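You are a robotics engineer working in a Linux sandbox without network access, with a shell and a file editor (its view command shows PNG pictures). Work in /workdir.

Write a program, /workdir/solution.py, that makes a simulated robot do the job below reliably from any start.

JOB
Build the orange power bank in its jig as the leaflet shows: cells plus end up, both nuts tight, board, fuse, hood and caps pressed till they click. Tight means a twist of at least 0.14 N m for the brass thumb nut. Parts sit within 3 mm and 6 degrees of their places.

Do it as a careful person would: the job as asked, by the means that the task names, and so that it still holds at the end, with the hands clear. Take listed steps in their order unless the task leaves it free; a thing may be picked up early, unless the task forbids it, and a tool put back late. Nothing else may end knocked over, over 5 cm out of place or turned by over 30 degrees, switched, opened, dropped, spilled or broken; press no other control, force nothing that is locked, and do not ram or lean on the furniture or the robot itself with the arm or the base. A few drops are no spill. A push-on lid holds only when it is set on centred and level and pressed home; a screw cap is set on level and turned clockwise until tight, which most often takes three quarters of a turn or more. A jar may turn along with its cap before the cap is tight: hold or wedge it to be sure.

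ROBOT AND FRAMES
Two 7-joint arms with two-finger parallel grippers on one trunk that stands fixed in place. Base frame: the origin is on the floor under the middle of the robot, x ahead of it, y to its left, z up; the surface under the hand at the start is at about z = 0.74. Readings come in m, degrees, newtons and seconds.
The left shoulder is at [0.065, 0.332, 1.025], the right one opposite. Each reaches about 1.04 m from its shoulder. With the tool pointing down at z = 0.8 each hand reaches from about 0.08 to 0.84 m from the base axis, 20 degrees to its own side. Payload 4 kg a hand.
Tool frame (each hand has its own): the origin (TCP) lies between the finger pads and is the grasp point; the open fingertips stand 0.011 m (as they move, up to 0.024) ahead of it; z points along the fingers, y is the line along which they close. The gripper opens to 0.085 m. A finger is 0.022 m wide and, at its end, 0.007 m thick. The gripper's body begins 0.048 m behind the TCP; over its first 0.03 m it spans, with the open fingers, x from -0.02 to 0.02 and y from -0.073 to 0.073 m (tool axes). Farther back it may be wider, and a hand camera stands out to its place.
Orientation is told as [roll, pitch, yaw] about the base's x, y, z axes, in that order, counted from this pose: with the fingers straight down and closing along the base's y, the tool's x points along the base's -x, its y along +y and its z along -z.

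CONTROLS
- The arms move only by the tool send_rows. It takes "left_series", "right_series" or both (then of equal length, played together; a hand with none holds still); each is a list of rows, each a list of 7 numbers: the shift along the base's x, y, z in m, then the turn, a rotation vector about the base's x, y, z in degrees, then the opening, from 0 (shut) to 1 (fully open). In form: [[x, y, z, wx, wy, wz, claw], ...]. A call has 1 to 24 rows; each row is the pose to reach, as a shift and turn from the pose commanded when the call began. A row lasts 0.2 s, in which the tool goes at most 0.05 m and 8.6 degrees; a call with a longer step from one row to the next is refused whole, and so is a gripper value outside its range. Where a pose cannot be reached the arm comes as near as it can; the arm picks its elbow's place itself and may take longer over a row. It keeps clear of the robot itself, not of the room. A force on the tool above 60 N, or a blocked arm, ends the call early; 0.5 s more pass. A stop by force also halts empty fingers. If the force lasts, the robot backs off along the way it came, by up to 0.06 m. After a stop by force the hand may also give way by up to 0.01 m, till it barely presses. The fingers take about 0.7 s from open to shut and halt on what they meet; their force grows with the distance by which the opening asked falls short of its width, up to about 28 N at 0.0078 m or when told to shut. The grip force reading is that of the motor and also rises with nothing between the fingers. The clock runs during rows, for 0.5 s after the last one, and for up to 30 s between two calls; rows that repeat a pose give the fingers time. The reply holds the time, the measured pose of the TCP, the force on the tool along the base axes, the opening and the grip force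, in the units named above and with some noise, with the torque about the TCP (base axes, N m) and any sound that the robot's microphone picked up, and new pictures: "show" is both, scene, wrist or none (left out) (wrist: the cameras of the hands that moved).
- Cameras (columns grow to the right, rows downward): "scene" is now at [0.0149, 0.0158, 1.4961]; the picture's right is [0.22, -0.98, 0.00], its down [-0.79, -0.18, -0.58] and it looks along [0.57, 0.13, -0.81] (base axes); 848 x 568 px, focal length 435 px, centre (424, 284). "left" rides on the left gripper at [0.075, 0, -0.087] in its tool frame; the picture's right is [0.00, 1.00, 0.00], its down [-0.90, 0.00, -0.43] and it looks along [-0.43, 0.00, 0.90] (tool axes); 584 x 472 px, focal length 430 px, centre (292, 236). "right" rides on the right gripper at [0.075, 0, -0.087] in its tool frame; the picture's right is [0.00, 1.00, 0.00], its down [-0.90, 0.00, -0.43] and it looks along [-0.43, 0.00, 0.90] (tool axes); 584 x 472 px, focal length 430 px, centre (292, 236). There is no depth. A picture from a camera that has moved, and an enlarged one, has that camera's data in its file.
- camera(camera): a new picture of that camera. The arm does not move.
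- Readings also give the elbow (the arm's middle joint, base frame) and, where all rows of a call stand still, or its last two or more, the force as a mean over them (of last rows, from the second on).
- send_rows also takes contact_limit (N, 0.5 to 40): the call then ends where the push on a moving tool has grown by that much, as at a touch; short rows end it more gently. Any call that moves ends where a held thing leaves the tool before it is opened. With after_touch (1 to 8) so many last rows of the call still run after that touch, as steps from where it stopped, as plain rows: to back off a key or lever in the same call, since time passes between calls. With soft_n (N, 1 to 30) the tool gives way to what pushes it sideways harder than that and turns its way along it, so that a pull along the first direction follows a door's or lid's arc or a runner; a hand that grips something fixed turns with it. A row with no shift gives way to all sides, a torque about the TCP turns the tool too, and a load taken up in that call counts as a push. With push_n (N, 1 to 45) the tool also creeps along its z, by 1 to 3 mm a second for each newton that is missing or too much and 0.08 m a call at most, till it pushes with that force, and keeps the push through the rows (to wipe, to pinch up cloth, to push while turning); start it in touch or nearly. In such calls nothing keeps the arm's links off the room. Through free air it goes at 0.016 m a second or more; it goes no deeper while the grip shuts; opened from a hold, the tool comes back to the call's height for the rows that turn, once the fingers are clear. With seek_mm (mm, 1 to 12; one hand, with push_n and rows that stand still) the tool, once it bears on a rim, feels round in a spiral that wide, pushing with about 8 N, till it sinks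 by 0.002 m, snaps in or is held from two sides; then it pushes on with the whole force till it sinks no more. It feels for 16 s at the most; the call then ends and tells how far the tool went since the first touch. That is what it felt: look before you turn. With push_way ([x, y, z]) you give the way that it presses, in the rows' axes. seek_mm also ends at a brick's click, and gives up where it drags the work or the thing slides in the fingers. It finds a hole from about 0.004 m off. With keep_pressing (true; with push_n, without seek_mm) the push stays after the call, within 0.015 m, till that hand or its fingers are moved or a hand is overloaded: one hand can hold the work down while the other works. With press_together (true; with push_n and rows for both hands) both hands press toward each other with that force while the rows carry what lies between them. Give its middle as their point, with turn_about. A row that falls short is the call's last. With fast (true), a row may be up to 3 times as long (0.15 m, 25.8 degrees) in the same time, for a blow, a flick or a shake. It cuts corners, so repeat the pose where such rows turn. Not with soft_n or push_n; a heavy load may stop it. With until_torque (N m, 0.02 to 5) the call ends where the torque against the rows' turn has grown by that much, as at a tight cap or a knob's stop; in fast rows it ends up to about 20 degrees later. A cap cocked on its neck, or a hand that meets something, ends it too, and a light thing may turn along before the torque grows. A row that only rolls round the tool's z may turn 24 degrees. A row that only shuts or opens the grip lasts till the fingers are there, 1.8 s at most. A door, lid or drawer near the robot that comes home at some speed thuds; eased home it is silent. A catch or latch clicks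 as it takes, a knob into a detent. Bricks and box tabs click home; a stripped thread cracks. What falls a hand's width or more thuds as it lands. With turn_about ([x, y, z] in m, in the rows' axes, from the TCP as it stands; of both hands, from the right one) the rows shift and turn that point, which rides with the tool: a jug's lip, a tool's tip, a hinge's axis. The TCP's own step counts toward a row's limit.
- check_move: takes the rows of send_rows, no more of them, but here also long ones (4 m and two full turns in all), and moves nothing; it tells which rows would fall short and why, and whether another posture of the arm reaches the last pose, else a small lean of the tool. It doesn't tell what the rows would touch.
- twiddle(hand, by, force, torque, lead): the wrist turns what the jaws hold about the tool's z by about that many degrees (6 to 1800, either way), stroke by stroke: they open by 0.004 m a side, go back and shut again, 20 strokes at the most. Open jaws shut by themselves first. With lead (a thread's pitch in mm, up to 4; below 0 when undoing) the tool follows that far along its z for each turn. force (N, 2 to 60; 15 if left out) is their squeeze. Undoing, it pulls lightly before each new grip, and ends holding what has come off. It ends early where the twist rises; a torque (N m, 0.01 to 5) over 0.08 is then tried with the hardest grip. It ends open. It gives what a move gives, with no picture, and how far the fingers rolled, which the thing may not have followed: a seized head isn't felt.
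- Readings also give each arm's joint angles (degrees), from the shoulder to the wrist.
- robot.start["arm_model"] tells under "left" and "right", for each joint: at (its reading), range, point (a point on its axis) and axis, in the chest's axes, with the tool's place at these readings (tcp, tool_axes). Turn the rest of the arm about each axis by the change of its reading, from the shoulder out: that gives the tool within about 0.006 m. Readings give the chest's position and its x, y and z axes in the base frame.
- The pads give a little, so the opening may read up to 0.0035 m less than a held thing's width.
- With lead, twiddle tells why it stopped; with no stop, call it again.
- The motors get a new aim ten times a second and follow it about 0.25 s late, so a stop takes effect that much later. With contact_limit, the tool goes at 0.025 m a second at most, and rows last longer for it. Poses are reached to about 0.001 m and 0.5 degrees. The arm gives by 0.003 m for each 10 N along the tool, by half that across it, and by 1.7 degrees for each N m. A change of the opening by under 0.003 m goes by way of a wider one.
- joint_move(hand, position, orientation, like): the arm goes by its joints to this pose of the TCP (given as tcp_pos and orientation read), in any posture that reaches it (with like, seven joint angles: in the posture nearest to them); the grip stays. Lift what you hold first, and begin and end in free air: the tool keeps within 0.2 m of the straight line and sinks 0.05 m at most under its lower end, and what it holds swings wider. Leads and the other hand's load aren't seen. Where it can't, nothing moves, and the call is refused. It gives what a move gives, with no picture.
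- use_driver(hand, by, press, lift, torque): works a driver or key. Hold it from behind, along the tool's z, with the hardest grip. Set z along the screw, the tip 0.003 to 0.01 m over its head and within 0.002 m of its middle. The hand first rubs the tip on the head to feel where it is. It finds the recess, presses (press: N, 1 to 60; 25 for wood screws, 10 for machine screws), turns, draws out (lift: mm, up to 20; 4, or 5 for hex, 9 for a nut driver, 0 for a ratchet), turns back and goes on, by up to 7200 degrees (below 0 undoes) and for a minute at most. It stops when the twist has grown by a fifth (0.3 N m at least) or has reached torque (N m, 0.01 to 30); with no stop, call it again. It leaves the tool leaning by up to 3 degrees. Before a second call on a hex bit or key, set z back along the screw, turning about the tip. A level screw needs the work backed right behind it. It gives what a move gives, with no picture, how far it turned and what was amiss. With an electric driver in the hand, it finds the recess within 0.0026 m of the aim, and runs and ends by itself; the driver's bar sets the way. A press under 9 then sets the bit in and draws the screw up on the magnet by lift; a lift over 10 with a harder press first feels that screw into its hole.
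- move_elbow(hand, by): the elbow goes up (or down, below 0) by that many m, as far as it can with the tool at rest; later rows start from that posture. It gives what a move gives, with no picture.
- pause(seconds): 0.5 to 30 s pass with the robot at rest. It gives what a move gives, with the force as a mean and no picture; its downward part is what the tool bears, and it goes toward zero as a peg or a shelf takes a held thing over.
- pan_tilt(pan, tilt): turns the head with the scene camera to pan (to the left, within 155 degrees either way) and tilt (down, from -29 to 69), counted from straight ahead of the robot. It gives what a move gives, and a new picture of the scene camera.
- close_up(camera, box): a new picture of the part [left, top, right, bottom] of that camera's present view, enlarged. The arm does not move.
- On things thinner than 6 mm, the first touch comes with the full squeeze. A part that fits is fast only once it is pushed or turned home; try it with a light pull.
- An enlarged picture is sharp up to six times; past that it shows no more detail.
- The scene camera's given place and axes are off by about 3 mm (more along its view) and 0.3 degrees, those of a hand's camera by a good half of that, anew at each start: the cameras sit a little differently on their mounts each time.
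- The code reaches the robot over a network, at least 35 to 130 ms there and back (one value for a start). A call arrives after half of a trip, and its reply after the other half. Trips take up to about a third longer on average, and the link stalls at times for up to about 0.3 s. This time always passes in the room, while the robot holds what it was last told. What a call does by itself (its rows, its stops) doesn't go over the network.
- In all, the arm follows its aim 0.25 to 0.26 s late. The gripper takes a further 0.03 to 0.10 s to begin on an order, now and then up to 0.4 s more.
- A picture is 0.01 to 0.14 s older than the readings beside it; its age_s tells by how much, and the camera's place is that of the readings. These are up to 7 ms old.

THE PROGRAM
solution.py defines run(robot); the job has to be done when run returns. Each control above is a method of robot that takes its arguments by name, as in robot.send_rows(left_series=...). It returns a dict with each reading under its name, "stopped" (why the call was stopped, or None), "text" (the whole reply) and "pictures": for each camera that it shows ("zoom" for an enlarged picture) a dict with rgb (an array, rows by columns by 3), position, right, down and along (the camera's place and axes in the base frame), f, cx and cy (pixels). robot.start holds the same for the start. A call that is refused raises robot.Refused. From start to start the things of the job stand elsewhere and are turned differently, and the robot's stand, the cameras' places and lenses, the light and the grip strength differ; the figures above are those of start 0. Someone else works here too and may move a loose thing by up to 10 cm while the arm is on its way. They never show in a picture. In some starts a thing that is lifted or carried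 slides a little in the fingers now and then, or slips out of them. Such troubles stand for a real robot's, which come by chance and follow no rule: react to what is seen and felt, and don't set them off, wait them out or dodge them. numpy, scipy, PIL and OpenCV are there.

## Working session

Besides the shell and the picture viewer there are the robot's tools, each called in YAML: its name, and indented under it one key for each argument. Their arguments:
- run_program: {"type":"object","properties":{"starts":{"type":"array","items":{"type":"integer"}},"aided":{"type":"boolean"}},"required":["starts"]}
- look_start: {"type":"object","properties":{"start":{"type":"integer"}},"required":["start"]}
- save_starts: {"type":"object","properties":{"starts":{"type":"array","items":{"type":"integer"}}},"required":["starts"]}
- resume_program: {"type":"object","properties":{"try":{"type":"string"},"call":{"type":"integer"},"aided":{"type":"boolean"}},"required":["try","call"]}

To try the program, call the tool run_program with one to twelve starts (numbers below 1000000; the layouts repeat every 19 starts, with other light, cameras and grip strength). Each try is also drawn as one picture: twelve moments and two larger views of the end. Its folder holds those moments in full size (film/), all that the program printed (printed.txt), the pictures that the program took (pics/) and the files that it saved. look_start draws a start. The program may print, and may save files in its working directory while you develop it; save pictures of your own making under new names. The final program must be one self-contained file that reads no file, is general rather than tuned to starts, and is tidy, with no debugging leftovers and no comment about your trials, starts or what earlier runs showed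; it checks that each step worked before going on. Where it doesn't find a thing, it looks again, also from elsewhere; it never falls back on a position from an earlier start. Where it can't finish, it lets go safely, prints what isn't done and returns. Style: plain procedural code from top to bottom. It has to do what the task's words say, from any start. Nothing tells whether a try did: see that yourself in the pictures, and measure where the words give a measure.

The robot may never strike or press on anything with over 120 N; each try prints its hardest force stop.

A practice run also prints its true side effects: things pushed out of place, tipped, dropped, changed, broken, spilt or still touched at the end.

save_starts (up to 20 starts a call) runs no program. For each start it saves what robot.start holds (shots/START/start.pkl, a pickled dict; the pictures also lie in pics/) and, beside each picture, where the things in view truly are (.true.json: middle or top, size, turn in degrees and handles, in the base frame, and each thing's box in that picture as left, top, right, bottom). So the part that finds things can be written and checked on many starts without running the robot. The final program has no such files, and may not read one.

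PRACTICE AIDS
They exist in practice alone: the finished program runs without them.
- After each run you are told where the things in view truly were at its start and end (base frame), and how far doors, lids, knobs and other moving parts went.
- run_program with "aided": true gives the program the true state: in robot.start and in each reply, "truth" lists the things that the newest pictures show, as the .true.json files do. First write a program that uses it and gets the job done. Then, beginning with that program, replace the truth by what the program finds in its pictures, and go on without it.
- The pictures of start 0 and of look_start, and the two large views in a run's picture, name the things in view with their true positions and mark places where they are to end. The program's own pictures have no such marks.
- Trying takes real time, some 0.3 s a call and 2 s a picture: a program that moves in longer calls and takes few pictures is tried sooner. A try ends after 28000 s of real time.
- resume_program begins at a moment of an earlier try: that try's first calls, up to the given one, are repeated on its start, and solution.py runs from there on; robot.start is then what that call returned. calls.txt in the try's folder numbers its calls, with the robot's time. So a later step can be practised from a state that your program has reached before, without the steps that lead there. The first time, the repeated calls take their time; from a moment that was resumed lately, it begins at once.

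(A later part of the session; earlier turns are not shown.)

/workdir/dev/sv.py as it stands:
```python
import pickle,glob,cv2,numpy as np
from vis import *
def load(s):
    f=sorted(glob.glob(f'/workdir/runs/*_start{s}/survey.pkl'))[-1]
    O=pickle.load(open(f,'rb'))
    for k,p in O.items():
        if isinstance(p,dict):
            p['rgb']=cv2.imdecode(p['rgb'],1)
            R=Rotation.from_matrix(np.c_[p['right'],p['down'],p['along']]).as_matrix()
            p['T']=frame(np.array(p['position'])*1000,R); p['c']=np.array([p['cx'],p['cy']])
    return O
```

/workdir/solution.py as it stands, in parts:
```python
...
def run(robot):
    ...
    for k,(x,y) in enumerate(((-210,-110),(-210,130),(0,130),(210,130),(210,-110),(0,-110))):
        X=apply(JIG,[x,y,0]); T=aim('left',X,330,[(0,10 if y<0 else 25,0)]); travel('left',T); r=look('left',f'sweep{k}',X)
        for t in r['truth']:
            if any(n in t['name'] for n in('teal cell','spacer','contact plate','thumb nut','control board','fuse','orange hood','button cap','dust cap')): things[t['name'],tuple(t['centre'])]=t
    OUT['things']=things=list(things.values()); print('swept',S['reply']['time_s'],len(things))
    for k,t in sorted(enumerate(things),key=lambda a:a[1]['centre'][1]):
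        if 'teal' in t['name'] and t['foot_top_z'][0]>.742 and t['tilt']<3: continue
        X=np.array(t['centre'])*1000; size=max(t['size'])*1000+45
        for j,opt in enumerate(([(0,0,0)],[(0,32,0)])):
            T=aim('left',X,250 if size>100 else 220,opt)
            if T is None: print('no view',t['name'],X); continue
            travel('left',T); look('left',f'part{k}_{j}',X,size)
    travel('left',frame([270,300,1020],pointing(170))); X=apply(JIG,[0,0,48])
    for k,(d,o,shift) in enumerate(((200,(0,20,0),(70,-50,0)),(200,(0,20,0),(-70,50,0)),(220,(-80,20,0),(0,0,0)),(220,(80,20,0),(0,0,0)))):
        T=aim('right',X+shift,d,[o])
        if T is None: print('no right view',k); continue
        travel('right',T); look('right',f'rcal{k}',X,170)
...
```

View /tmp/a.png

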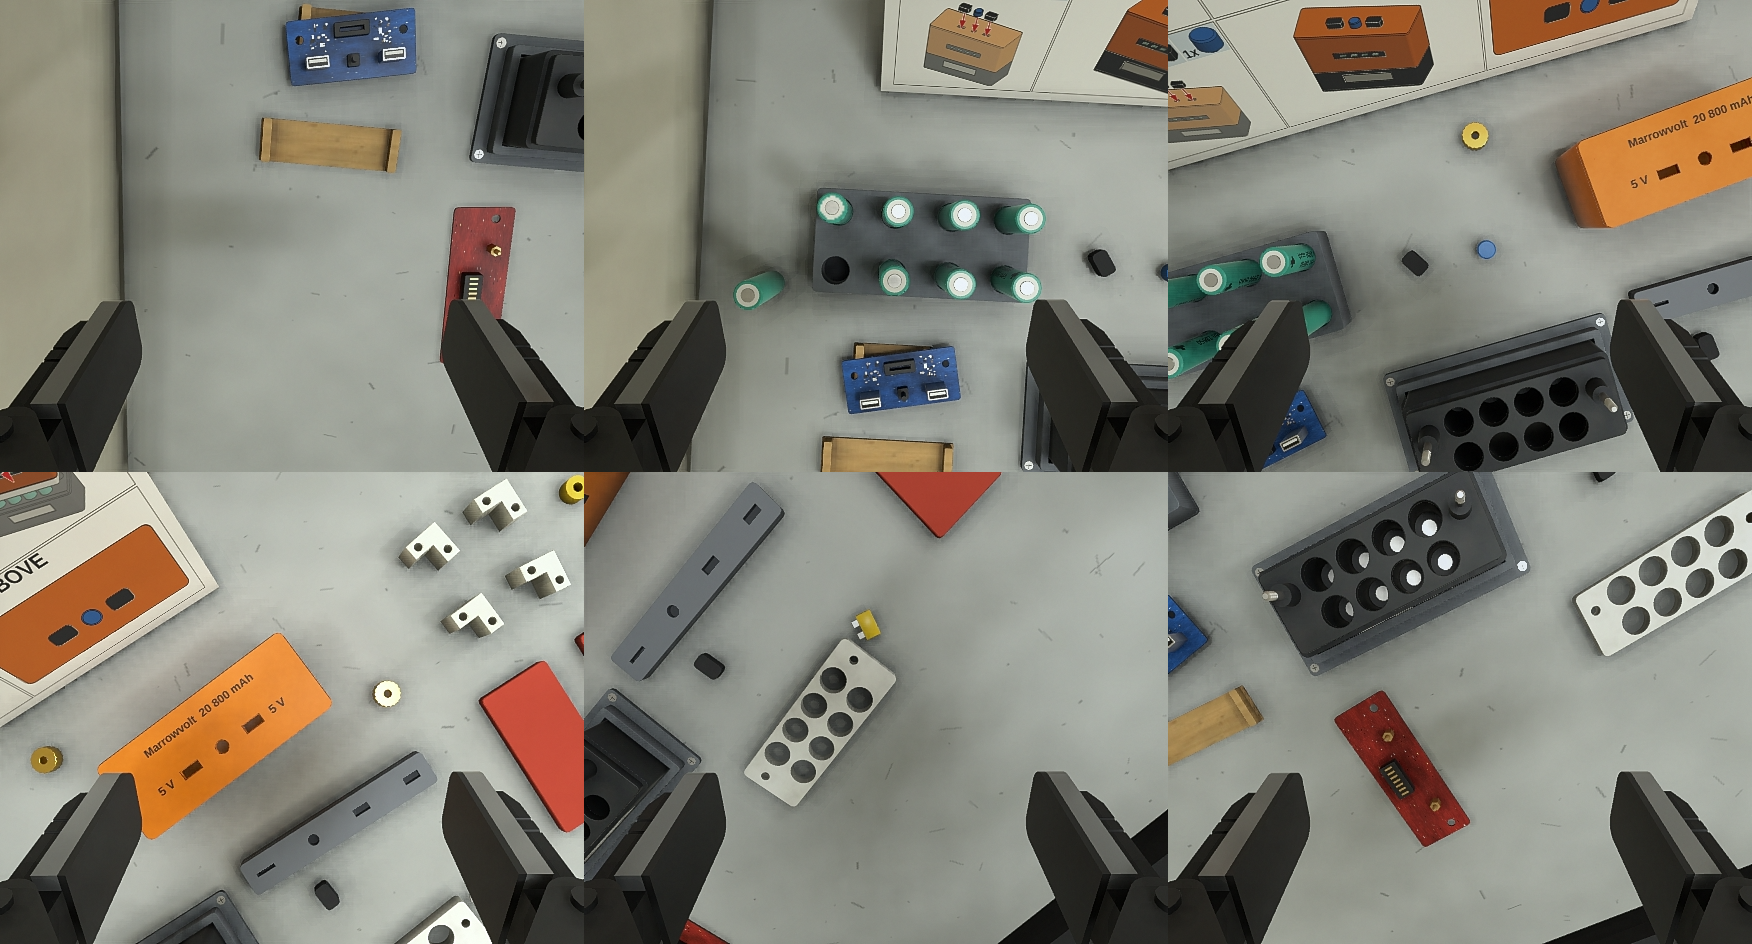

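```bash
cd /workdir/dev; python -c "
from sv import *
for s in (19,20,21,22):
  O=load(s)
  print(s,sorted({t['name'] for k,p in O.items() if isinstance(p,dict) for t in p['truth'] or []}))
"; cat ../runs/023_start2[0-2]/printed.txt | grep -v swing; python - <<'E'
import json,glob
for s in range(19):
    ts={}
    for f in glob.glob(f'/workdir/shots/{s}/pics/*.true.json'):
        j=json.load(open(f)); j=j if isinstance(j,list) else j.get('things',j)
        for t in j: ts[t['name'],str(t.get('centre'))]=t
    print(s,[(t['name'].split()[-1] if 'cap' not in t['name'] else t['name'].split()[0],[round(1000*v) for v in t['centre']],t['yaw'],t['tilt']) for t in ts.values() if ('cell' not in t['name'] or 'spacer' in t['name'] or t['foot_top_z'][0]<.742 or t['tilt']>2)])
E
```

```text
19 ['black dust cap', 'blue button cap', 'blue control board', 'brass thumb nut', 'orange hood', 'red contact plate', 'teal cell', 'white cell spacer', 'yellow fuse']
20 ['blue button cap', 'blue control board', 'brass thumb nut', 'orange hood', 'red contact plate', 'teal cell', 'white cell spacer', 'yellow fuse']
21 ['blue button cap', 'blue control board', 'brass thumb nut', 'orange hood', 'red contact plate', 'teal cell', 'white cell spacer', 'yellow fuse']
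22 ['blue button cap', 'blue control board', 'brass thumb nut', 'orange hood', 'red contact plate', 'teal cell', 'white cell spacer', 'yellow fuse']
parked 20.1 [7.5, -11.3, 0.0, 121.3, -0.2, 70.1, 2.3] [-21.0, -5.1, 0.1, 116.5, -0.3, 68.5, 1.4]
offset 50.0 50.0
cal 0 True
cal 1 True
cal 2 True
cal 3 True
swept 68.2 16
no view red contact plate [470. 175. 748.]
no view teal cell [474. 344. 772.]
done 166.0 /workdir/runs/023_start20 169.00523924827576
parked 20.4 [9.7, -11.4, 1.5, 121.4, 0.3, 70.0, 1.6] [-20.1, -4.9, 0.9, 116.3, -0.1, 68.8, 1.1]
offset 50.0 50.0
cal 0 True
cal 1 True
cal 2 True
cal 3 True
swept 69.6 16
no view red contact plate [460. 144. 748.]
no view blue control board [493. 317. 748.]
done 161.8 /workdir/runs/023_start21 163.1139223575592
parked 16.9 [8.3, -11.4, 0.6, 121.4, 0.0, 70.0, 2.3] [-22.4, -4.7, -1.6, 116.1, 0.0, 68.9, 1.0]
offset 0.0 0.0
cal 0 True
cal 1 True
cal 2 True
cal 3 True
swept 65.3 16
no view red contact plate [358. 198. 748.]
done 165.2 /workdir/runs/023_start22 167.87528610229492
0 [('cell', [630, 439, 772], 158.0, 0), ('spacer', [451, -19, 746], -84.0, 0), ('plate', [399, 218, 748], -175.0, 0), ('nut', [738, 125, 745], 82.0, 0), ('nut', [642, -118, 745], -170.0, 0), ('board', [564, 338, 757], -79.0, 0), ('fuse', [477, -97, 743], -20.0, 90), ('hood', [682, -2, 771], -86.0, 0), ('blue', [654, 140, 746], -62.0, 0)]
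1 [('cell', [474, 344, 772], -76.0, 0), ('spacer', [509, 20, 746], -91.0, 0), ('plate', [470, 175, 748], -35.0, 0), ('nut', [705, 88, 745], -146.0, 0), ('nut', [738, 251, 745], -131.0, 0), ('board', [622, 371, 757], -95.0, 0), ('fuse', [569, -28, 743], -104.0, 90), ('hood', [691, -26, 771], -102.0, 0), ('blue', [663, 100, 746], -171.0, 0)]
2 [('spacer', [516, -27, 746], -86.0, 0), ('plate', [460, 144, 748], 66.0, 0), ('nut', [728, 211, 745], -127.0, 0), ('nut', [653, 266, 745], -68.0, 0), ('board', [493, 317, 748], -97.0, 0), ('fuse', [507, -137, 743], 49.0, 90), ('hood', [725, 50, 771], 94.0, 0), ('blue', [689, 161, 746], 140.0, 0)]
3 [('spacer', [427, -62, 746], -92.0, 0), ('plate', [358, 198, 748], 41.0, 0), ('nut', [654, 166, 745], 124.0, 0), ('nut', [502, -60, 745], 178.0, 0), ('board', [578, 344, 757], -95.0, 0), ('fuse', [667, -103, 743], 174.0, 90), ('hood', [671, -27, 771], 165.0, 0), ('blue', [623, 71, 746], 136.0, 0)]
4 [('spacer', [463, -26, 746], -57.0, 0), ('plate', [387, 164, 748], 120.0, 0), ('nut', [663, 109, 745], 15.0, 0), ('nut', [556, -16, 745], -80.0, 0), ('board', [564, 344, 757], -91.0, 0), ('fuse', [481, -135, 743], -167.0, 90), ('hood', [683, -38, 771], 77.0, 0), ('blue', [613, 199, 746], 40.0, 0)]
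5 [('spacer', [457, 45, 746], -55.0, 0), ('plate', [432, 308, 748], -75.0, 0), ('nut', [585, 11, 745], 64.0, 0), ('nut', [728, 156, 745], -56.0, 0), ('board', [627, 309, 756], -83.0, 10), ('fuse', [541, -148, 743], 51.0, 90), ('hood', [686, -20, 771], -90.0, 0), ('blue', [683, 107, 746], -39.0, 0)]
6 [('spacer', [406, -21, 746], -109.0, 0), ('plate', [480, 397, 755], 64.0, 20), ('nut', [636, 178, 745], 15.0, 0), ('board', [570, 339, 757], -87.0, 0), ('fuse', [491, -66, 743], 70.0, 90), ('hood', [654, 20, 771], 106.0, 0), ('blue', [624, 127, 746], 12.0, 0), ('black', [556, 42, 746], -50.0, 0)]
7 [('cell', [595, 532, 772], 61.0, 0), ('spacer', [433, 165, 746], -62.0, 0), ('plate', [408, 374, 748], -7.0, 0), ('nut', [686, 288, 745], 65.0, 0), ('nut', [666, 162, 745], 140.0, 0), ('board', [629, 426, 757], -87.0, 0), ('fuse', [646, 236, 743], -74.0, 90), ('hood', [743, 151, 771], -78.0, 0), ('blue', [609, -72, 754], 18.0, 0)]
8 [('spacer', [442, -59, 746], -66.0, 0), ('plate', [398, 164, 748], -102.0, 0), ('nut', [589, -139, 745], 175.0, 0), ('nut', [638, -152, 745], -67.0, 0), ('board', [551, 392, 754], -90.0, 18), ('fuse', [527, -18, 743], -59.0, 90), ('hood', [675, -46, 771], 165.0, 0), ('blue', [572, 56, 747], 5.0, 90)]
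9 [('spacer', [430, 75, 746], -79.0, 0), ('plate', [400, 268, 748], 15.0, 0), ('nut', [680, 48, 745], -109.0, 0), ('nut', [660, -37, 745], 23.0, 0), ('board', [548, 489, 754], -87.0, 17), ('fuse', [627, 240, 743], -112.0, 90), ('hood', [675, 152, 771], -2.0, 0), ('blue', [523, -28, 746], -167.0, 0)]
10 [('cell', [569, 434, 772], 110.0, 0), ('spacer', [409, 85, 746], -55.0, 0), ('plate', [411, 313, 748], 99.0, 0), ('nut', [719, 219, 745], 29.0, 0), ('nut', [742, -107, 745], -157.0, 0), ('board', [572, 325, 757], -89.0, 0), ('fuse', [630, 178, 743], 33.0, 90), ('hood', [694, 32, 771], -123.0, 0), ('blue', [497, 19, 746], 154.0, 0)]
11 [('spacer', [500, -35, 746], -88.0, 0), ('plate', [464, 383, 754], -18.0, 13), ('nut', [696, 75, 745], 167.0, 0), ('nut', [604, 103, 745], -110.0, 0), ('board', [585, 338, 757], -84.0, 0), ('fuse', [462, -63, 743], -109.0, 90), ('hood', [702, -90, 771], -103.0, 0), ('blue', [653, 25, 746], 27.0, 0)]
12 [('cell', [536, 450, 772], 51.0, 0), ('spacer', [407, -21, 746], -99.0, 0), ('plate', [379, 194, 748], 31.0, 0), ('nut', [652, 183, 745], -53.0, 0), ('nut', [735, -11, 745], 157.0, 0), ('board', [574, 350, 757], -84.0, 0), ('fuse', [486, -72, 743], 33.0, 90), ('hood', [685, 102, 771], -15.0, 0), ('blue', [530, -126, 746], -44.0, 0)]
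13 [('spacer', [505, -45, 746], -76.0, 0), ('plate', [388, 199, 748], 77.0, 0), ('nut', [741, 254, 745], 168.0, 0), ('nut', [632, 229, 745], -113.0, 0), ('board', [582, 389, 755], -94.0, 9), ('fuse', [509, -7, 751], -7.0, 21), ('hood', [684, 95, 771], -12.0, 0), ('blue', [654, 189, 746], 75.0, 0)]
14 [('cell', [671, 412, 772], -46.0, 0), ('spacer', [463, -41, 746], -90.0, 0), ('plate', [416, 316, 748], 11.0, 0), ('nut', [769, 163, 745], 37.0, 0), ('nut', [595, 6, 745], 168.0, 0), ('board', [600, 396, 754], -90.0, 18), ('fuse', [589, -140, 743], 117.0, 90), ('hood', [743, -58, 771], 133.0, 0), ('blue', [704, 198, 746], -119.0, 0)]
15 [('spacer', [426, 64, 746], -99.0, 0), ('plate', [309, 194, 748], -91.0, 0), ('nut', [661, 107, 745], -155.0, 0), ('nut', [727, 54, 745], -6.0, 0), ('board', [573, 378, 756], -74.0, 10), ('fuse', [631, 176, 743], -143.0, 90), ('hood', [669, -87, 771], 85.0, 0), ('blue', [515, 21, 746], 125.0, 0)]
16 [('spacer', [429, 117, 746], -96.0, 0), ('plate', [512, 375, 754], 138.0, 5), ('nut', [694, 222, 745], 25.0, 0), ('nut', [766, 147, 745], -63.0, 0), ('board', [622, 372, 757], -90.0, 0), ('fuse', [670, 279, 743], -5.0, 90), ('hood', [705, 37, 771], 103.0, 0), ('blue', [487, 48, 746], -165.0, 0)]
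17 [('spacer', [390, 83, 746], -65.0, 0), ('plate', [377, 338, 748], -149.0, 0), ('nut', [634, 106, 745], -150.0, 0), ('nut', [691, 174, 745], 112.0, 0), ('board', [559, 392, 755], -96.0, 8), ('fuse', [493, 25, 743], 166.0, 90), ('hood', [648, -83, 771], -92.0, 0), ('blue', [540, 40, 746], -171.0, 0)]
18 [('spacer', [441, 33, 746], -71.0, 0), ('plate', [330, 289, 748], 113.0, 0), ('nut', [664, 106, 745], -106.0, 0), ('nut', [628, 215, 745], 116.0, 0), ('board', [570, 365, 757], -86.0, 0), ('fuse', [333, -26, 743], 124.0, 90), ('hood', [673, -51, 771], 140.0, 0), ('blue', [545, -128, 746], 79.0, 0)]
```

```bash
cd /workdir; sed -i "s/for j,opt in enumerate((\[(0,0,0)\],\[(0,32,0)\])):/for j,opt in enumerate(([(0,0,0)],[(0,32,0),(0,5,32),(0,5,-32),(0,-25,0)])):/" solution.py; sed -i "s/    print('   swing',hand.*//" dev/mot.py; grep -n "enumerate((\[" solution.py; cp solution.py dev/survey.py
```

```text
43:        for j,opt in enumerate(([(0,0,0)],[(0,32,0),(0,5,32),(0,5,-32),(0,-25,0)])):
```

run_program:
  starts: [23,24,25,26,27,28,29,30]
  aided: true

```text
start 23: the program ran to its end; ended at 180 s after 102 calls; force stops 0; side effects: none; picture: runs/024_start23/film.png
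truly, at the start (base frame, m): teal cell middle [0.686, 0.39, 0.775], turned -130.0 degrees; teal cell middle [0.686, 0.35, 0.775], turned -93.0 degrees; teal cell middle [0.686, 0.31, 0.775], turned -56.0 degrees; teal cell middle [0.686, 0.27, 0.775], turned -19.0 degrees; teal cell middle [0.644, 0.39, 0.775], turned 18.0 degrees; teal cell middle [0.644, 0.35, 0.775], turned 55.0 degrees; teal cell middle [0.644, 0.31, 0.775], turned 92.0 degrees; teal cell middle [0.644, 0.27, 0.775], turned 129.0 degrees; white cell spacer middle [0.463, -0.026, 0.746], turned -57.0 degrees; red contact plate middle [0.387, 0.164, 0.748], turned 120.0 degrees; brass thumb nut middle [0.663, 0.109, 0.745], turned 15.0 degrees; brass thumb nut middle [0.556, -0.016, 0.745], turned -80.0 degrees; blue control board middle [0.564, 0.344, 0.757], turned -91.0 degrees; yellow fuse middle [0.481, -0.135, 0.743], turned -167.0 degrees; orange hood middle [0.683, -0.038, 0.771], turned 77.0 degrees; blue button cap middle [0.613, 0.199, 0.746], turned 40.0 degrees
truly, at the end (base frame, m): teal cell middle [0.686, 0.39, 0.775], turned -130.0 degrees; teal cell middle [0.686, 0.35, 0.775], turned -93.0 degrees; teal cell middle [0.686, 0.31, 0.775], turned -56.0 degrees; teal cell middle [0.686, 0.27, 0.775], turned -19.0 degrees; teal cell middle [0.644, 0.39, 0.775], turned 18.0 degrees; teal cell middle [0.644, 0.35, 0.775], turned 55.0 degrees; teal cell middle [0.644, 0.31, 0.775], turned 92.0 degrees; teal cell middle [0.644, 0.27, 0.775], turned 129.0 degrees; white cell spacer middle [0.463, -0.026, 0.746], turned -57.0 degrees; red contact plate middle [0.387, 0.164, 0.748], turned 120.0 degrees; brass thumb nut middle [0.663, 0.109, 0.745], turned 15.0 degrees; brass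 thumb nut middle [0.556, -0.016, 0.745], turned -80.0 degrees; blue control board middle [0.564, 0.344, 0.757], turned -91.0 degrees; yellow fuse middle [0.481, -0.135, 0.743], turned -167.0 degrees; orange hood middle [0.683, -0.038, 0.771], turned 77.0 degrees; blue button cap middle [0.613, 0.199, 0.746], turned 40.0 degrees
parked 17.2 [10.3, -11.7, 2.2, 121.6, 0.3, 69.8, 1.8] [-22.9, -4.9, -1.9, 116.2, -0.1, 68.7, 0.9]
offset 0.0 0.0
cal 0 True
cal 1 True
cal 2 True
cal 3 True
swept 66.7 16
done 179.5 /workdir/runs/024_start23 186.16701006889343

start 24: the program ran to its end; ended at 175 s after 98 calls; force stops 0; side effects: none; picture: runs/024_start24/film.png
truly, at the start (base frame, m): teal cell middle [0.736, 0.39, 0.775], turned -130.0 degrees; teal cell middle [0.736, 0.35, 0.775], turned -93.0 degrees; teal cell middle [0.736, 0.31, 0.775], turned -56.0 degrees; teal cell middle [0.736, 0.27, 0.775], turned -19.0 degrees; teal cell middle [0.694, 0.39, 0.775], turned 18.0 degrees; teal cell middle [0.694, 0.35, 0.775], turned 55.0 degrees; teal cell middle [0.694, 0.31, 0.775], turned 92.0 degrees; teal cell middle [0.694, 0.27, 0.775], turned 129.0 degrees; white cell spacer middle [0.457, 0.045, 0.746], turned -55.0 degrees; red contact plate middle [0.432, 0.308, 0.748], turned -75.0 degrees; brass thumb nut middle [0.585, 0.01, 0.745], turned 64.0 degrees; brass thumb nut middle [0.728, 0.155, 0.745], turned -56.0 degrees; blue control board middle [0.627, 0.309, 0.756], turned -83.0 degrees; yellow fuse middle [0.541, -0.148, 0.743], turned 51.0 degrees; orange hood middle [0.686, -0.021, 0.771], turned -90.0 degrees; blue button cap middle [0.683, 0.107, 0.746], turned -39.0 degrees
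truly, at the end (base frame, m): teal cell middle [0.736, 0.39, 0.775], turned -130.0 degrees; teal cell middle [0.736, 0.35, 0.775], turned -93.0 degrees; teal cell middle [0.736, 0.31, 0.775], turned -56.0 degrees; teal cell middle [0.736, 0.27, 0.775], turned -19.0 degrees; teal cell middle [0.694, 0.39, 0.775], turned 18.0 degrees; teal cell middle [0.694, 0.35, 0.775], turned 55.0 degrees; teal cell middle [0.694, 0.31, 0.775], turned 92.0 degrees; teal cell middle [0.694, 0.27, 0.775], turned 129.0 degrees; white cell spacer middle [0.457, 0.045, 0.746], turned -55.0 degrees; red contact plate middle [0.432, 0.308, 0.748], turned -75.0 degrees; brass thumb nut middle [0.585, 0.01, 0.745], turned 64.0 degrees; brass thumb nut middle [0.728, 0.155, 0.745], turned -56.0 degrees; blue control board middle [0.627, 0.309, 0.756], turned -83.0 degrees; yellow fuse middle [0.541, -0.148, 0.743], turned 51.0 degrees; orange hood middle [0.686, -0.021, 0.771], turned -90.0 degrees; blue button cap middle [0.683, 0.107, 0.746], turned -39.0 degrees
parked 17.7 [9.4, -11.4, 1.5, 121.4, 0.1, 70.1, 2.1] [-23.1, -4.9, -2.4, 116.3, 0.0, 68.7, 0.9]
offset 50.0 0.0
cal 0 True
cal 1 True
cal 2 True
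cal 3 True
swept 67.4 16
done 175.2 /workdir/runs/024_start24 192.08144545555115

start 25: the program ran to its end; ended at 175 s after 100 calls; force stops 0; side effects: none; picture: runs/024_start25/film.png
truly, at the start (base frame, m): teal cell middle [0.686, 0.39, 0.775], turned -130.0 degrees; teal cell middle [0.686, 0.35, 0.775], turned -93.0 degrees; teal cell middle [0.686, 0.31, 0.775], turned -56.0 degrees; teal cell middle [0.686, 0.27, 0.775], turned -19.0 degrees; teal cell middle [0.644, 0.39, 0.775], turned 18.0 degrees; teal cell middle [0.644, 0.35, 0.775], turned 55.0 degrees; teal cell middle [0.644, 0.31, 0.775], turned 92.0 degrees; teal cell middle [0.644, 0.27, 0.775], turned 129.0 degrees; white cell spacer middle [0.406, -0.021, 0.746], turned -109.0 degrees; red contact plate middle [0.48, 0.396, 0.755], turned 64.0 degrees; brass thumb nut middle [0.636, 0.178, 0.745], turned 15.0 degrees; blue control board middle [0.57, 0.339, 0.757], turned -87.0 degrees; yellow fuse middle [0.491, -0.066, 0.743], turned 70.0 degrees; orange hood middle [0.655, 0.02, 0.771], turned 106.0 degrees; blue button cap middle [0.624, 0.127, 0.746], turned 12.0 degrees; black dust cap middle [0.556, 0.042, 0.746], turned -50.0 degrees
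truly, at the end (base frame, m): teal cell middle [0.686, 0.39, 0.775], turned -130.0 degrees; teal cell middle [0.686, 0.35, 0.775], turned -93.0 degrees; teal cell middle [0.686, 0.31, 0.775], turned -56.0 degrees; teal cell middle [0.686, 0.27, 0.775], turned -19.0 degrees; teal cell middle [0.644, 0.39, 0.775], turned 18.0 degrees; teal cell middle [0.644, 0.35, 0.775], turned 55.0 degrees; teal cell middle [0.644, 0.31, 0.775], turned 92.0 degrees; teal cell middle [0.644, 0.27, 0.775], turned 129.0 degrees; white cell spacer middle [0.406, -0.021, 0.746], turned -109.0 degrees; red contact plate middle [0.48, 0.396, 0.755], turned 64.0 degrees; brass thumb nut middle [0.636, 0.178, 0.745], turned 15.0 degrees; blue control board middle [0.57, 0.339, 0.757], turned -87.0 degrees; yellow fuse middle [0.491, -0.066, 0.743], turned 70.0 degrees; orange hood middle [0.655, 0.02, 0.771], turned 106.0 degrees; blue button cap middle [0.624, 0.127, 0.746], turned 12.0 degrees; black dust cap middle [0.556, 0.042, 0.746], turned -50.0 degrees
parked 19.1 [9.0, -11.3, 0.9, 121.4, 0.2, 70.1, 1.5] [-20.0, -5.0, 0.9, 116.4, 0.0, 68.6, 0.7]
offset 0.0 0.0
cal 0 True
cal 1 True
cal 2 True
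cal 3 True
swept 68.1 17
done 175.1 /workdir/runs/024_start25 193.663800239563

start 26: the program ran to its end; ended at 185 s after 104 calls; force stops 0; side effects: none; picture: runs/024_start26/film.png
truly, at the start (base frame, m): teal cell middle [0.736, 0.49, 0.775], turned -130.0 degrees; teal cell middle [0.736, 0.45, 0.775], turned -93.0 degrees; teal cell middle [0.736, 0.41, 0.775], turned -56.0 degrees; teal cell middle [0.736, 0.37, 0.775], turned -19.0 degrees; teal cell middle [0.595, 0.533, 0.772], turned 61.0 degrees; teal cell middle [0.694, 0.45, 0.775], turned 55.0 degrees; teal cell middle [0.694, 0.41, 0.775], turned 92.0 degrees; teal cell middle [0.694, 0.37, 0.775], turned 129.0 degrees; white cell spacer middle [0.433, 0.165, 0.746], turned -62.0 degrees; red contact plate middle [0.407, 0.374, 0.748], turned -7.0 degrees; brass thumb nut middle [0.685, 0.288, 0.745], turned 65.0 degrees; brass thumb nut middle [0.666, 0.162, 0.745], turned 140.0 degrees; blue control board middle [0.629, 0.426, 0.757], turned -87.0 degrees; yellow fuse middle [0.646, 0.237, 0.743], turned -74.0 degrees; orange hood middle [0.743, 0.151, 0.771], turned -78.0 degrees; blue button cap middle [0.609, -0.071, 0.754], turned 18.0 degrees
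truly, at the end (base frame, m): teal cell middle [0.736, 0.49, 0.775], turned -130.0 degrees; teal cell middle [0.736, 0.45, 0.775], turned -93.0 degrees; teal cell middle [0.736, 0.41, 0.775], turned -56.0 degrees; teal cell middle [0.736, 0.37, 0.775], turned -19.0 degrees; teal cell middle [0.595, 0.533, 0.772], turned 61.0 degrees; teal cell middle [0.694, 0.45, 0.775], turned 55.0 degrees; teal cell middle [0.694, 0.41, 0.775], turned 92.0 degrees; teal cell middle [0.694, 0.37, 0.775], turned 129.0 degrees; white cell spacer middle [0.433, 0.165, 0.746], turned -62.0 degrees; red contact plate middle [0.407, 0.374, 0.748], turned -7.0 degrees; brass thumb nut middle [0.685, 0.288, 0.745], turned 65.0 degrees; brass thumb nut middle [0.666, 0.162, 0.745], turned 140.0 degrees; blue control board middle [0.629, 0.426, 0.757], turned -87.0 degrees; yellow fuse middle [0.646, 0.237, 0.743], turned -74.0 degrees; orange hood middle [0.743, 0.151, 0.771], turned -78.0 degrees; blue button cap middle [0.609, -0.071, 0.754], turned 18.0 degrees
parked 19.2 [10.5, -11.6, 2.1, 121.6, 0.5, 69.9, 1.5] [-23.2, -4.8, -1.9, 116.2, -0.4, 68.7, 1.4]
offset 50.0 100.0
cal 0 True
cal 1 True
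cal 2 True
cal 3 True
swept 67.4 16
done 184.9 /workdir/runs/024_start26 203.39853644371033

start 27: the program ran to its end; ended at 170 s after 96 calls; force stops 0; side effects: none; picture: runs/024_start27/film.png
truly, at the start (base frame, m): teal cell middle [0.686, 0.39, 0.775], turned -130.0 degrees; teal cell middle [0.686, 0.35, 0.775], turned -93.0 degrees; teal cell middle [0.686, 0.31, 0.775], turned -56.0 degrees; teal cell middle [0.686, 0.27, 0.775], turned -19.0 degrees; teal cell middle [0.644, 0.39, 0.775], turned 18.0 degrees; teal cell middle [0.644, 0.35, 0.775], turned 55.0 degrees; teal cell middle [0.644, 0.31, 0.775], turned 92.0 degrees; teal cell middle [0.644, 0.27, 0.775], turned 129.0 degrees; white cell spacer middle [0.442, -0.059, 0.746], turned -67.0 degrees; red contact plate middle [0.398, 0.164, 0.748], turned -102.0 degrees; brass thumb nut middle [0.589, -0.139, 0.745], turned 175.0 degrees; brass thumb nut middle [0.638, -0.152, 0.745], turned -67.0 degrees; blue control board middle [0.551, 0.392, 0.754], turned -90.0 degrees; yellow fuse middle [0.527, -0.018, 0.743], turned -59.0 degrees; orange hood middle [0.675, -0.046, 0.771], turned 165.0 degrees; blue button cap middle [0.572, 0.056, 0.747], turned 5.0 degrees
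truly, at the end (base frame, m): teal cell middle [0.686, 0.39, 0.775], turned -130.0 degrees; teal cell middle [0.686, 0.35, 0.775], turned -93.0 degrees; teal cell middle [0.686, 0.31, 0.775], turned -56.0 degrees; teal cell middle [0.686, 0.27, 0.775], turned -19.0 degrees; teal cell middle [0.644, 0.39, 0.775], turned 18.0 degrees; teal cell middle [0.644, 0.35, 0.775], turned 55.0 degrees; teal cell middle [0.644, 0.31, 0.775], turned 92.0 degrees; teal cell middle [0.644, 0.27, 0.775], turned 129.0 degrees; white cell spacer middle [0.442, -0.059, 0.746], turned -67.0 degrees; red contact plate middle [0.398, 0.164, 0.748], turned -102.0 degrees; brass thumb nut middle [0.589, -0.139, 0.745], turned 175.0 degrees; brass thumb nut middle [0.638, -0.152, 0.745], turned -67.0 degrees; blue control board middle [0.551, 0.392, 0.754], turned -90.0 degrees; yellow fuse middle [0.527, -0.018, 0.743], turned -59.0 degrees; orange hood middle [0.675, -0.046, 0.771], turned 165.0 degrees; blue button cap middle [0.572, 0.056, 0.747], turned 5.0 degrees
parked 16.6 [5.8, -11.5, -1.9, 121.4, -0.1, 69.9, 2.1] [-18.2, -5.1, 2.5, 116.4, 0.2, 68.5, 0.9]
offset 0.0 0.0
cal 0 True
cal 1 True
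cal 2 True
cal 3 True
swept 66.6 16
done 170.3 /workdir/runs/024_start27 183.29847288131714

start 28: the program ran to its end; ended at 177 s after 102 calls; force stops 0; side effects: none; picture: runs/024_start28/film.png
truly, at the start (base frame, m): teal cell middle [0.686, 0.49, 0.775], turned -130.0 degrees; teal cell middle [0.686, 0.45, 0.775], turned -93.0 degrees; teal cell middle [0.686, 0.41, 0.775], turned -56.0 degrees; teal cell middle [0.686, 0.37, 0.775], turned -19.0 degrees; teal cell middle [0.644, 0.49, 0.775], turned 18.0 degrees; teal cell middle [0.644, 0.45, 0.775], turned 55.0 degrees; teal cell middle [0.644, 0.41, 0.775], turned 92.0 degrees; teal cell middle [0.644, 0.37, 0.775], turned 129.0 degrees; white cell spacer middle [0.43, 0.075, 0.746], turned -79.0 degrees; red contact plate middle [0.4, 0.268, 0.748], turned 15.0 degrees; brass thumb nut middle [0.68, 0.048, 0.745], turned -109.0 degrees; brass thumb nut middle [0.66, -0.037, 0.745], turned 23.0 degrees; blue control board middle [0.548, 0.489, 0.754], turned -87.0 degrees; yellow fuse middle [0.627, 0.24, 0.743], turned -112.0 degrees; orange hood middle [0.675, 0.152, 0.771], turned -2.0 degrees; blue button cap middle [0.523, -0.028, 0.746], turned -167.0 degrees
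truly, at the end (base frame, m): teal cell middle [0.686, 0.49, 0.775], turned -130.0 degrees; teal cell middle [0.686, 0.45, 0.775], turned -93.0 degrees; teal cell middle [0.686, 0.41, 0.775], turned -56.0 degrees; teal cell middle [0.686, 0.37, 0.775], turned -19.0 degrees; teal cell middle [0.644, 0.49, 0.775], turned 18.0 degrees; teal cell middle [0.644, 0.45, 0.775], turned 55.0 degrees; teal cell middle [0.644, 0.41, 0.775], turned 92.0 degrees; teal cell middle [0.644, 0.37, 0.775], turned 129.0 degrees; white cell spacer middle [0.43, 0.075, 0.746], turned -79.0 degrees; red contact plate middle [0.4, 0.268, 0.748], turned 15.0 degrees; brass thumb nut middle [0.68, 0.048, 0.745], turned -109.0 degrees; brass thumb nut middle [0.66, -0.037, 0.745], turned 23.0 degrees; blue control board middle [0.548, 0.489, 0.754], turned -87.0 degrees; yellow fuse middle [0.627, 0.24, 0.743], turned -112.0 degrees; orange hood middle [0.675, 0.152, 0.771], turned -2.0 degrees; black dust cap middle [0.553, 0.044, 0.746], turned 70.0 degrees
parked 16.7 [8.1, -11.3, 0.3, 121.5, 0.0, 69.9, 2.3] [-22.8, -4.9, -1.5, 116.3, -0.4, 68.7, 1.7]
offset 0.0 100.0
cal 0 True
cal 1 True
cal 2 True
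cal 3 True
swept 64.4 16
done 176.9 /workdir/runs/024_start28 186.46357417106628

start 29: the program ran to its end; ended at 188 s after 106 calls; force stops 0; side effects: none; picture: runs/024_start29/film.png
truly, at the start (base frame, m): teal cell middle [0.686, 0.39, 0.775], turned -130.0 degrees; teal cell middle [0.686, 0.35, 0.775], turned -93.0 degrees; teal cell middle [0.686, 0.31, 0.775], turned -56.0 degrees; teal cell middle [0.686, 0.27, 0.775], turned -19.0 degrees; teal cell middle [0.569, 0.434, 0.772], turned 110.0 degrees; teal cell middle [0.644, 0.35, 0.775], turned 55.0 degrees; teal cell middle [0.644, 0.31, 0.775], turned 92.0 degrees; teal cell middle [0.644, 0.27, 0.775], turned 129.0 degrees; white cell spacer middle [0.409, 0.085, 0.746], turned -55.0 degrees; red contact plate middle [0.411, 0.313, 0.748], turned 99.0 degrees; brass thumb nut middle [0.719, 0.219, 0.745], turned 29.0 degrees; brass thumb nut middle [0.742, -0.107, 0.745], turned -157.0 degrees; blue control board middle [0.572, 0.325, 0.757], turned -89.0 degrees; yellow fuse middle [0.63, 0.178, 0.743], turned 33.0 degrees; orange hood middle [0.694, 0.032, 0.771], turned -123.0 degrees; blue button cap middle [0.497, 0.019, 0.746], turned 154.0 degrees
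truly, at the end (base frame, m): teal cell middle [0.686, 0.39, 0.775], turned -130.0 degrees; teal cell middle [0.686, 0.35, 0.775], turned -93.0 degrees; teal cell middle [0.686, 0.31, 0.775], turned -56.0 degrees; teal cell middle [0.686, 0.27, 0.775], turned -19.0 degrees; teal cell middle [0.569, 0.434, 0.772], turned 110.0 degrees; teal cell middle [0.644, 0.35, 0.775], turned 55.0 degrees; teal cell middle [0.644, 0.31, 0.775], turned 92.0 degrees; teal cell middle [0.644, 0.27, 0.775], turned 129.0 degrees; white cell spacer middle [0.409, 0.085, 0.746], turned -55.0 degrees; red contact plate middle [0.411, 0.313, 0.748], turned 99.0 degrees; brass thumb nut middle [0.719, 0.219, 0.745], turned 29.0 degrees; brass thumb nut middle [0.742, -0.107, 0.745], turned -157.0 degrees; blue control board middle [0.572, 0.325, 0.757], turned -89.0 degrees; yellow fuse middle [0.63, 0.178, 0.743], turned 33.0 degrees; orange hood middle [0.694, 0.032, 0.771], turned -123.0 degrees; blue button cap middle [0.497, 0.019, 0.746], turned 154.0 degrees
parked 17.1 [6.6, -11.6, -0.7, 121.6, -0.3, 69.8, 2.8] [-20.2, -4.8, 0.5, 116.3, 0.1, 68.7, 0.8]
offset 0.0 0.0
cal 0 True
cal 1 True
cal 2 True
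cal 3 True
swept 69.0 16
done 188.1 /workdir/runs/024_start29 203.31429648399353

start 30: the program ran to its end; ended at 174 s after 96 calls; force stops 0; side effects: none; picture: runs/024_start30/film.png
truly, at the start (base frame, m): teal cell middle [0.686, 0.39, 0.775], turned -130.0 degrees; teal cell middle [0.686, 0.35, 0.775], turned -93.0 degrees; teal cell middle [0.686, 0.31, 0.775], turned -56.0 degrees; teal cell middle [0.686, 0.27, 0.775], turned -19.0 degrees; teal cell middle [0.644, 0.39, 0.775], turned 18.0 degrees; teal cell middle [0.644, 0.35, 0.775], turned 55.0 degrees; teal cell middle [0.644, 0.31, 0.775], turned 92.0 degrees; teal cell middle [0.644, 0.27, 0.775], turned 129.0 degrees; white cell spacer middle [0.5, -0.035, 0.746], turned -88.0 degrees; red contact plate middle [0.464, 0.383, 0.754], turned -18.0 degrees; brass thumb nut middle [0.696, 0.075, 0.745], turned 167.0 degrees; brass thumb nut middle [0.604, 0.103, 0.745], turned -110.0 degrees; blue control board middle [0.585, 0.338, 0.757], turned -84.0 degrees; yellow fuse middle [0.462, -0.063, 0.743], turned -109.0 degrees; orange hood middle [0.702, -0.09, 0.771], turned -103.0 degrees; blue button cap middle [0.653, 0.025, 0.746], turned 27.0 degrees
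truly, at the end (base frame, m): teal cell middle [0.686, 0.39, 0.775], turned -130.0 degrees; teal cell middle [0.686, 0.35, 0.775], turned -93.0 degrees; teal cell middle [0.686, 0.31, 0.775], turned -56.0 degrees; teal cell middle [0.686, 0.27, 0.775], turned -19.0 degrees; teal cell middle [0.644, 0.39, 0.775], turned 18.0 degrees; teal cell middle [0.644, 0.35, 0.775], turned 55.0 degrees; teal cell middle [0.644, 0.31, 0.775], turned 92.0 degrees; teal cell middle [0.644, 0.27, 0.775], turned 129.0 degrees; white cell spacer middle [0.5, -0.035, 0.746], turned -88.0 degrees; red contact plate middle [0.464, 0.383, 0.754], turned -18.0 degrees; brass thumb nut middle [0.696, 0.075, 0.745], turned 167.0 degrees; brass thumb nut middle [0.604, 0.103, 0.745], turned -110.0 degrees; blue control board middle [0.585, 0.338, 0.757], turned -84.0 degrees; yellow fuse middle [0.462, -0.063, 0.743], turned -109.0 degrees; orange hood middle [0.702, -0.09, 0.771], turned -103.0 degrees; blue button cap middle [0.653, 0.025, 0.746], turned 27.0 degrees
parked 19.3 [9.0, -11.4, 0.9, 121.5, 0.2, 69.9, 1.8] [-20.9, -5.0, 0.0, 116.3, 0.0, 68.6, 1.1]
offset 0.0 0.0
cal 0 True
cal 1 True
cal 2 True
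cal 3 True
swept 69.7 16
done 173.4 /workdir/runs/024_start30 179.51002764701843
```

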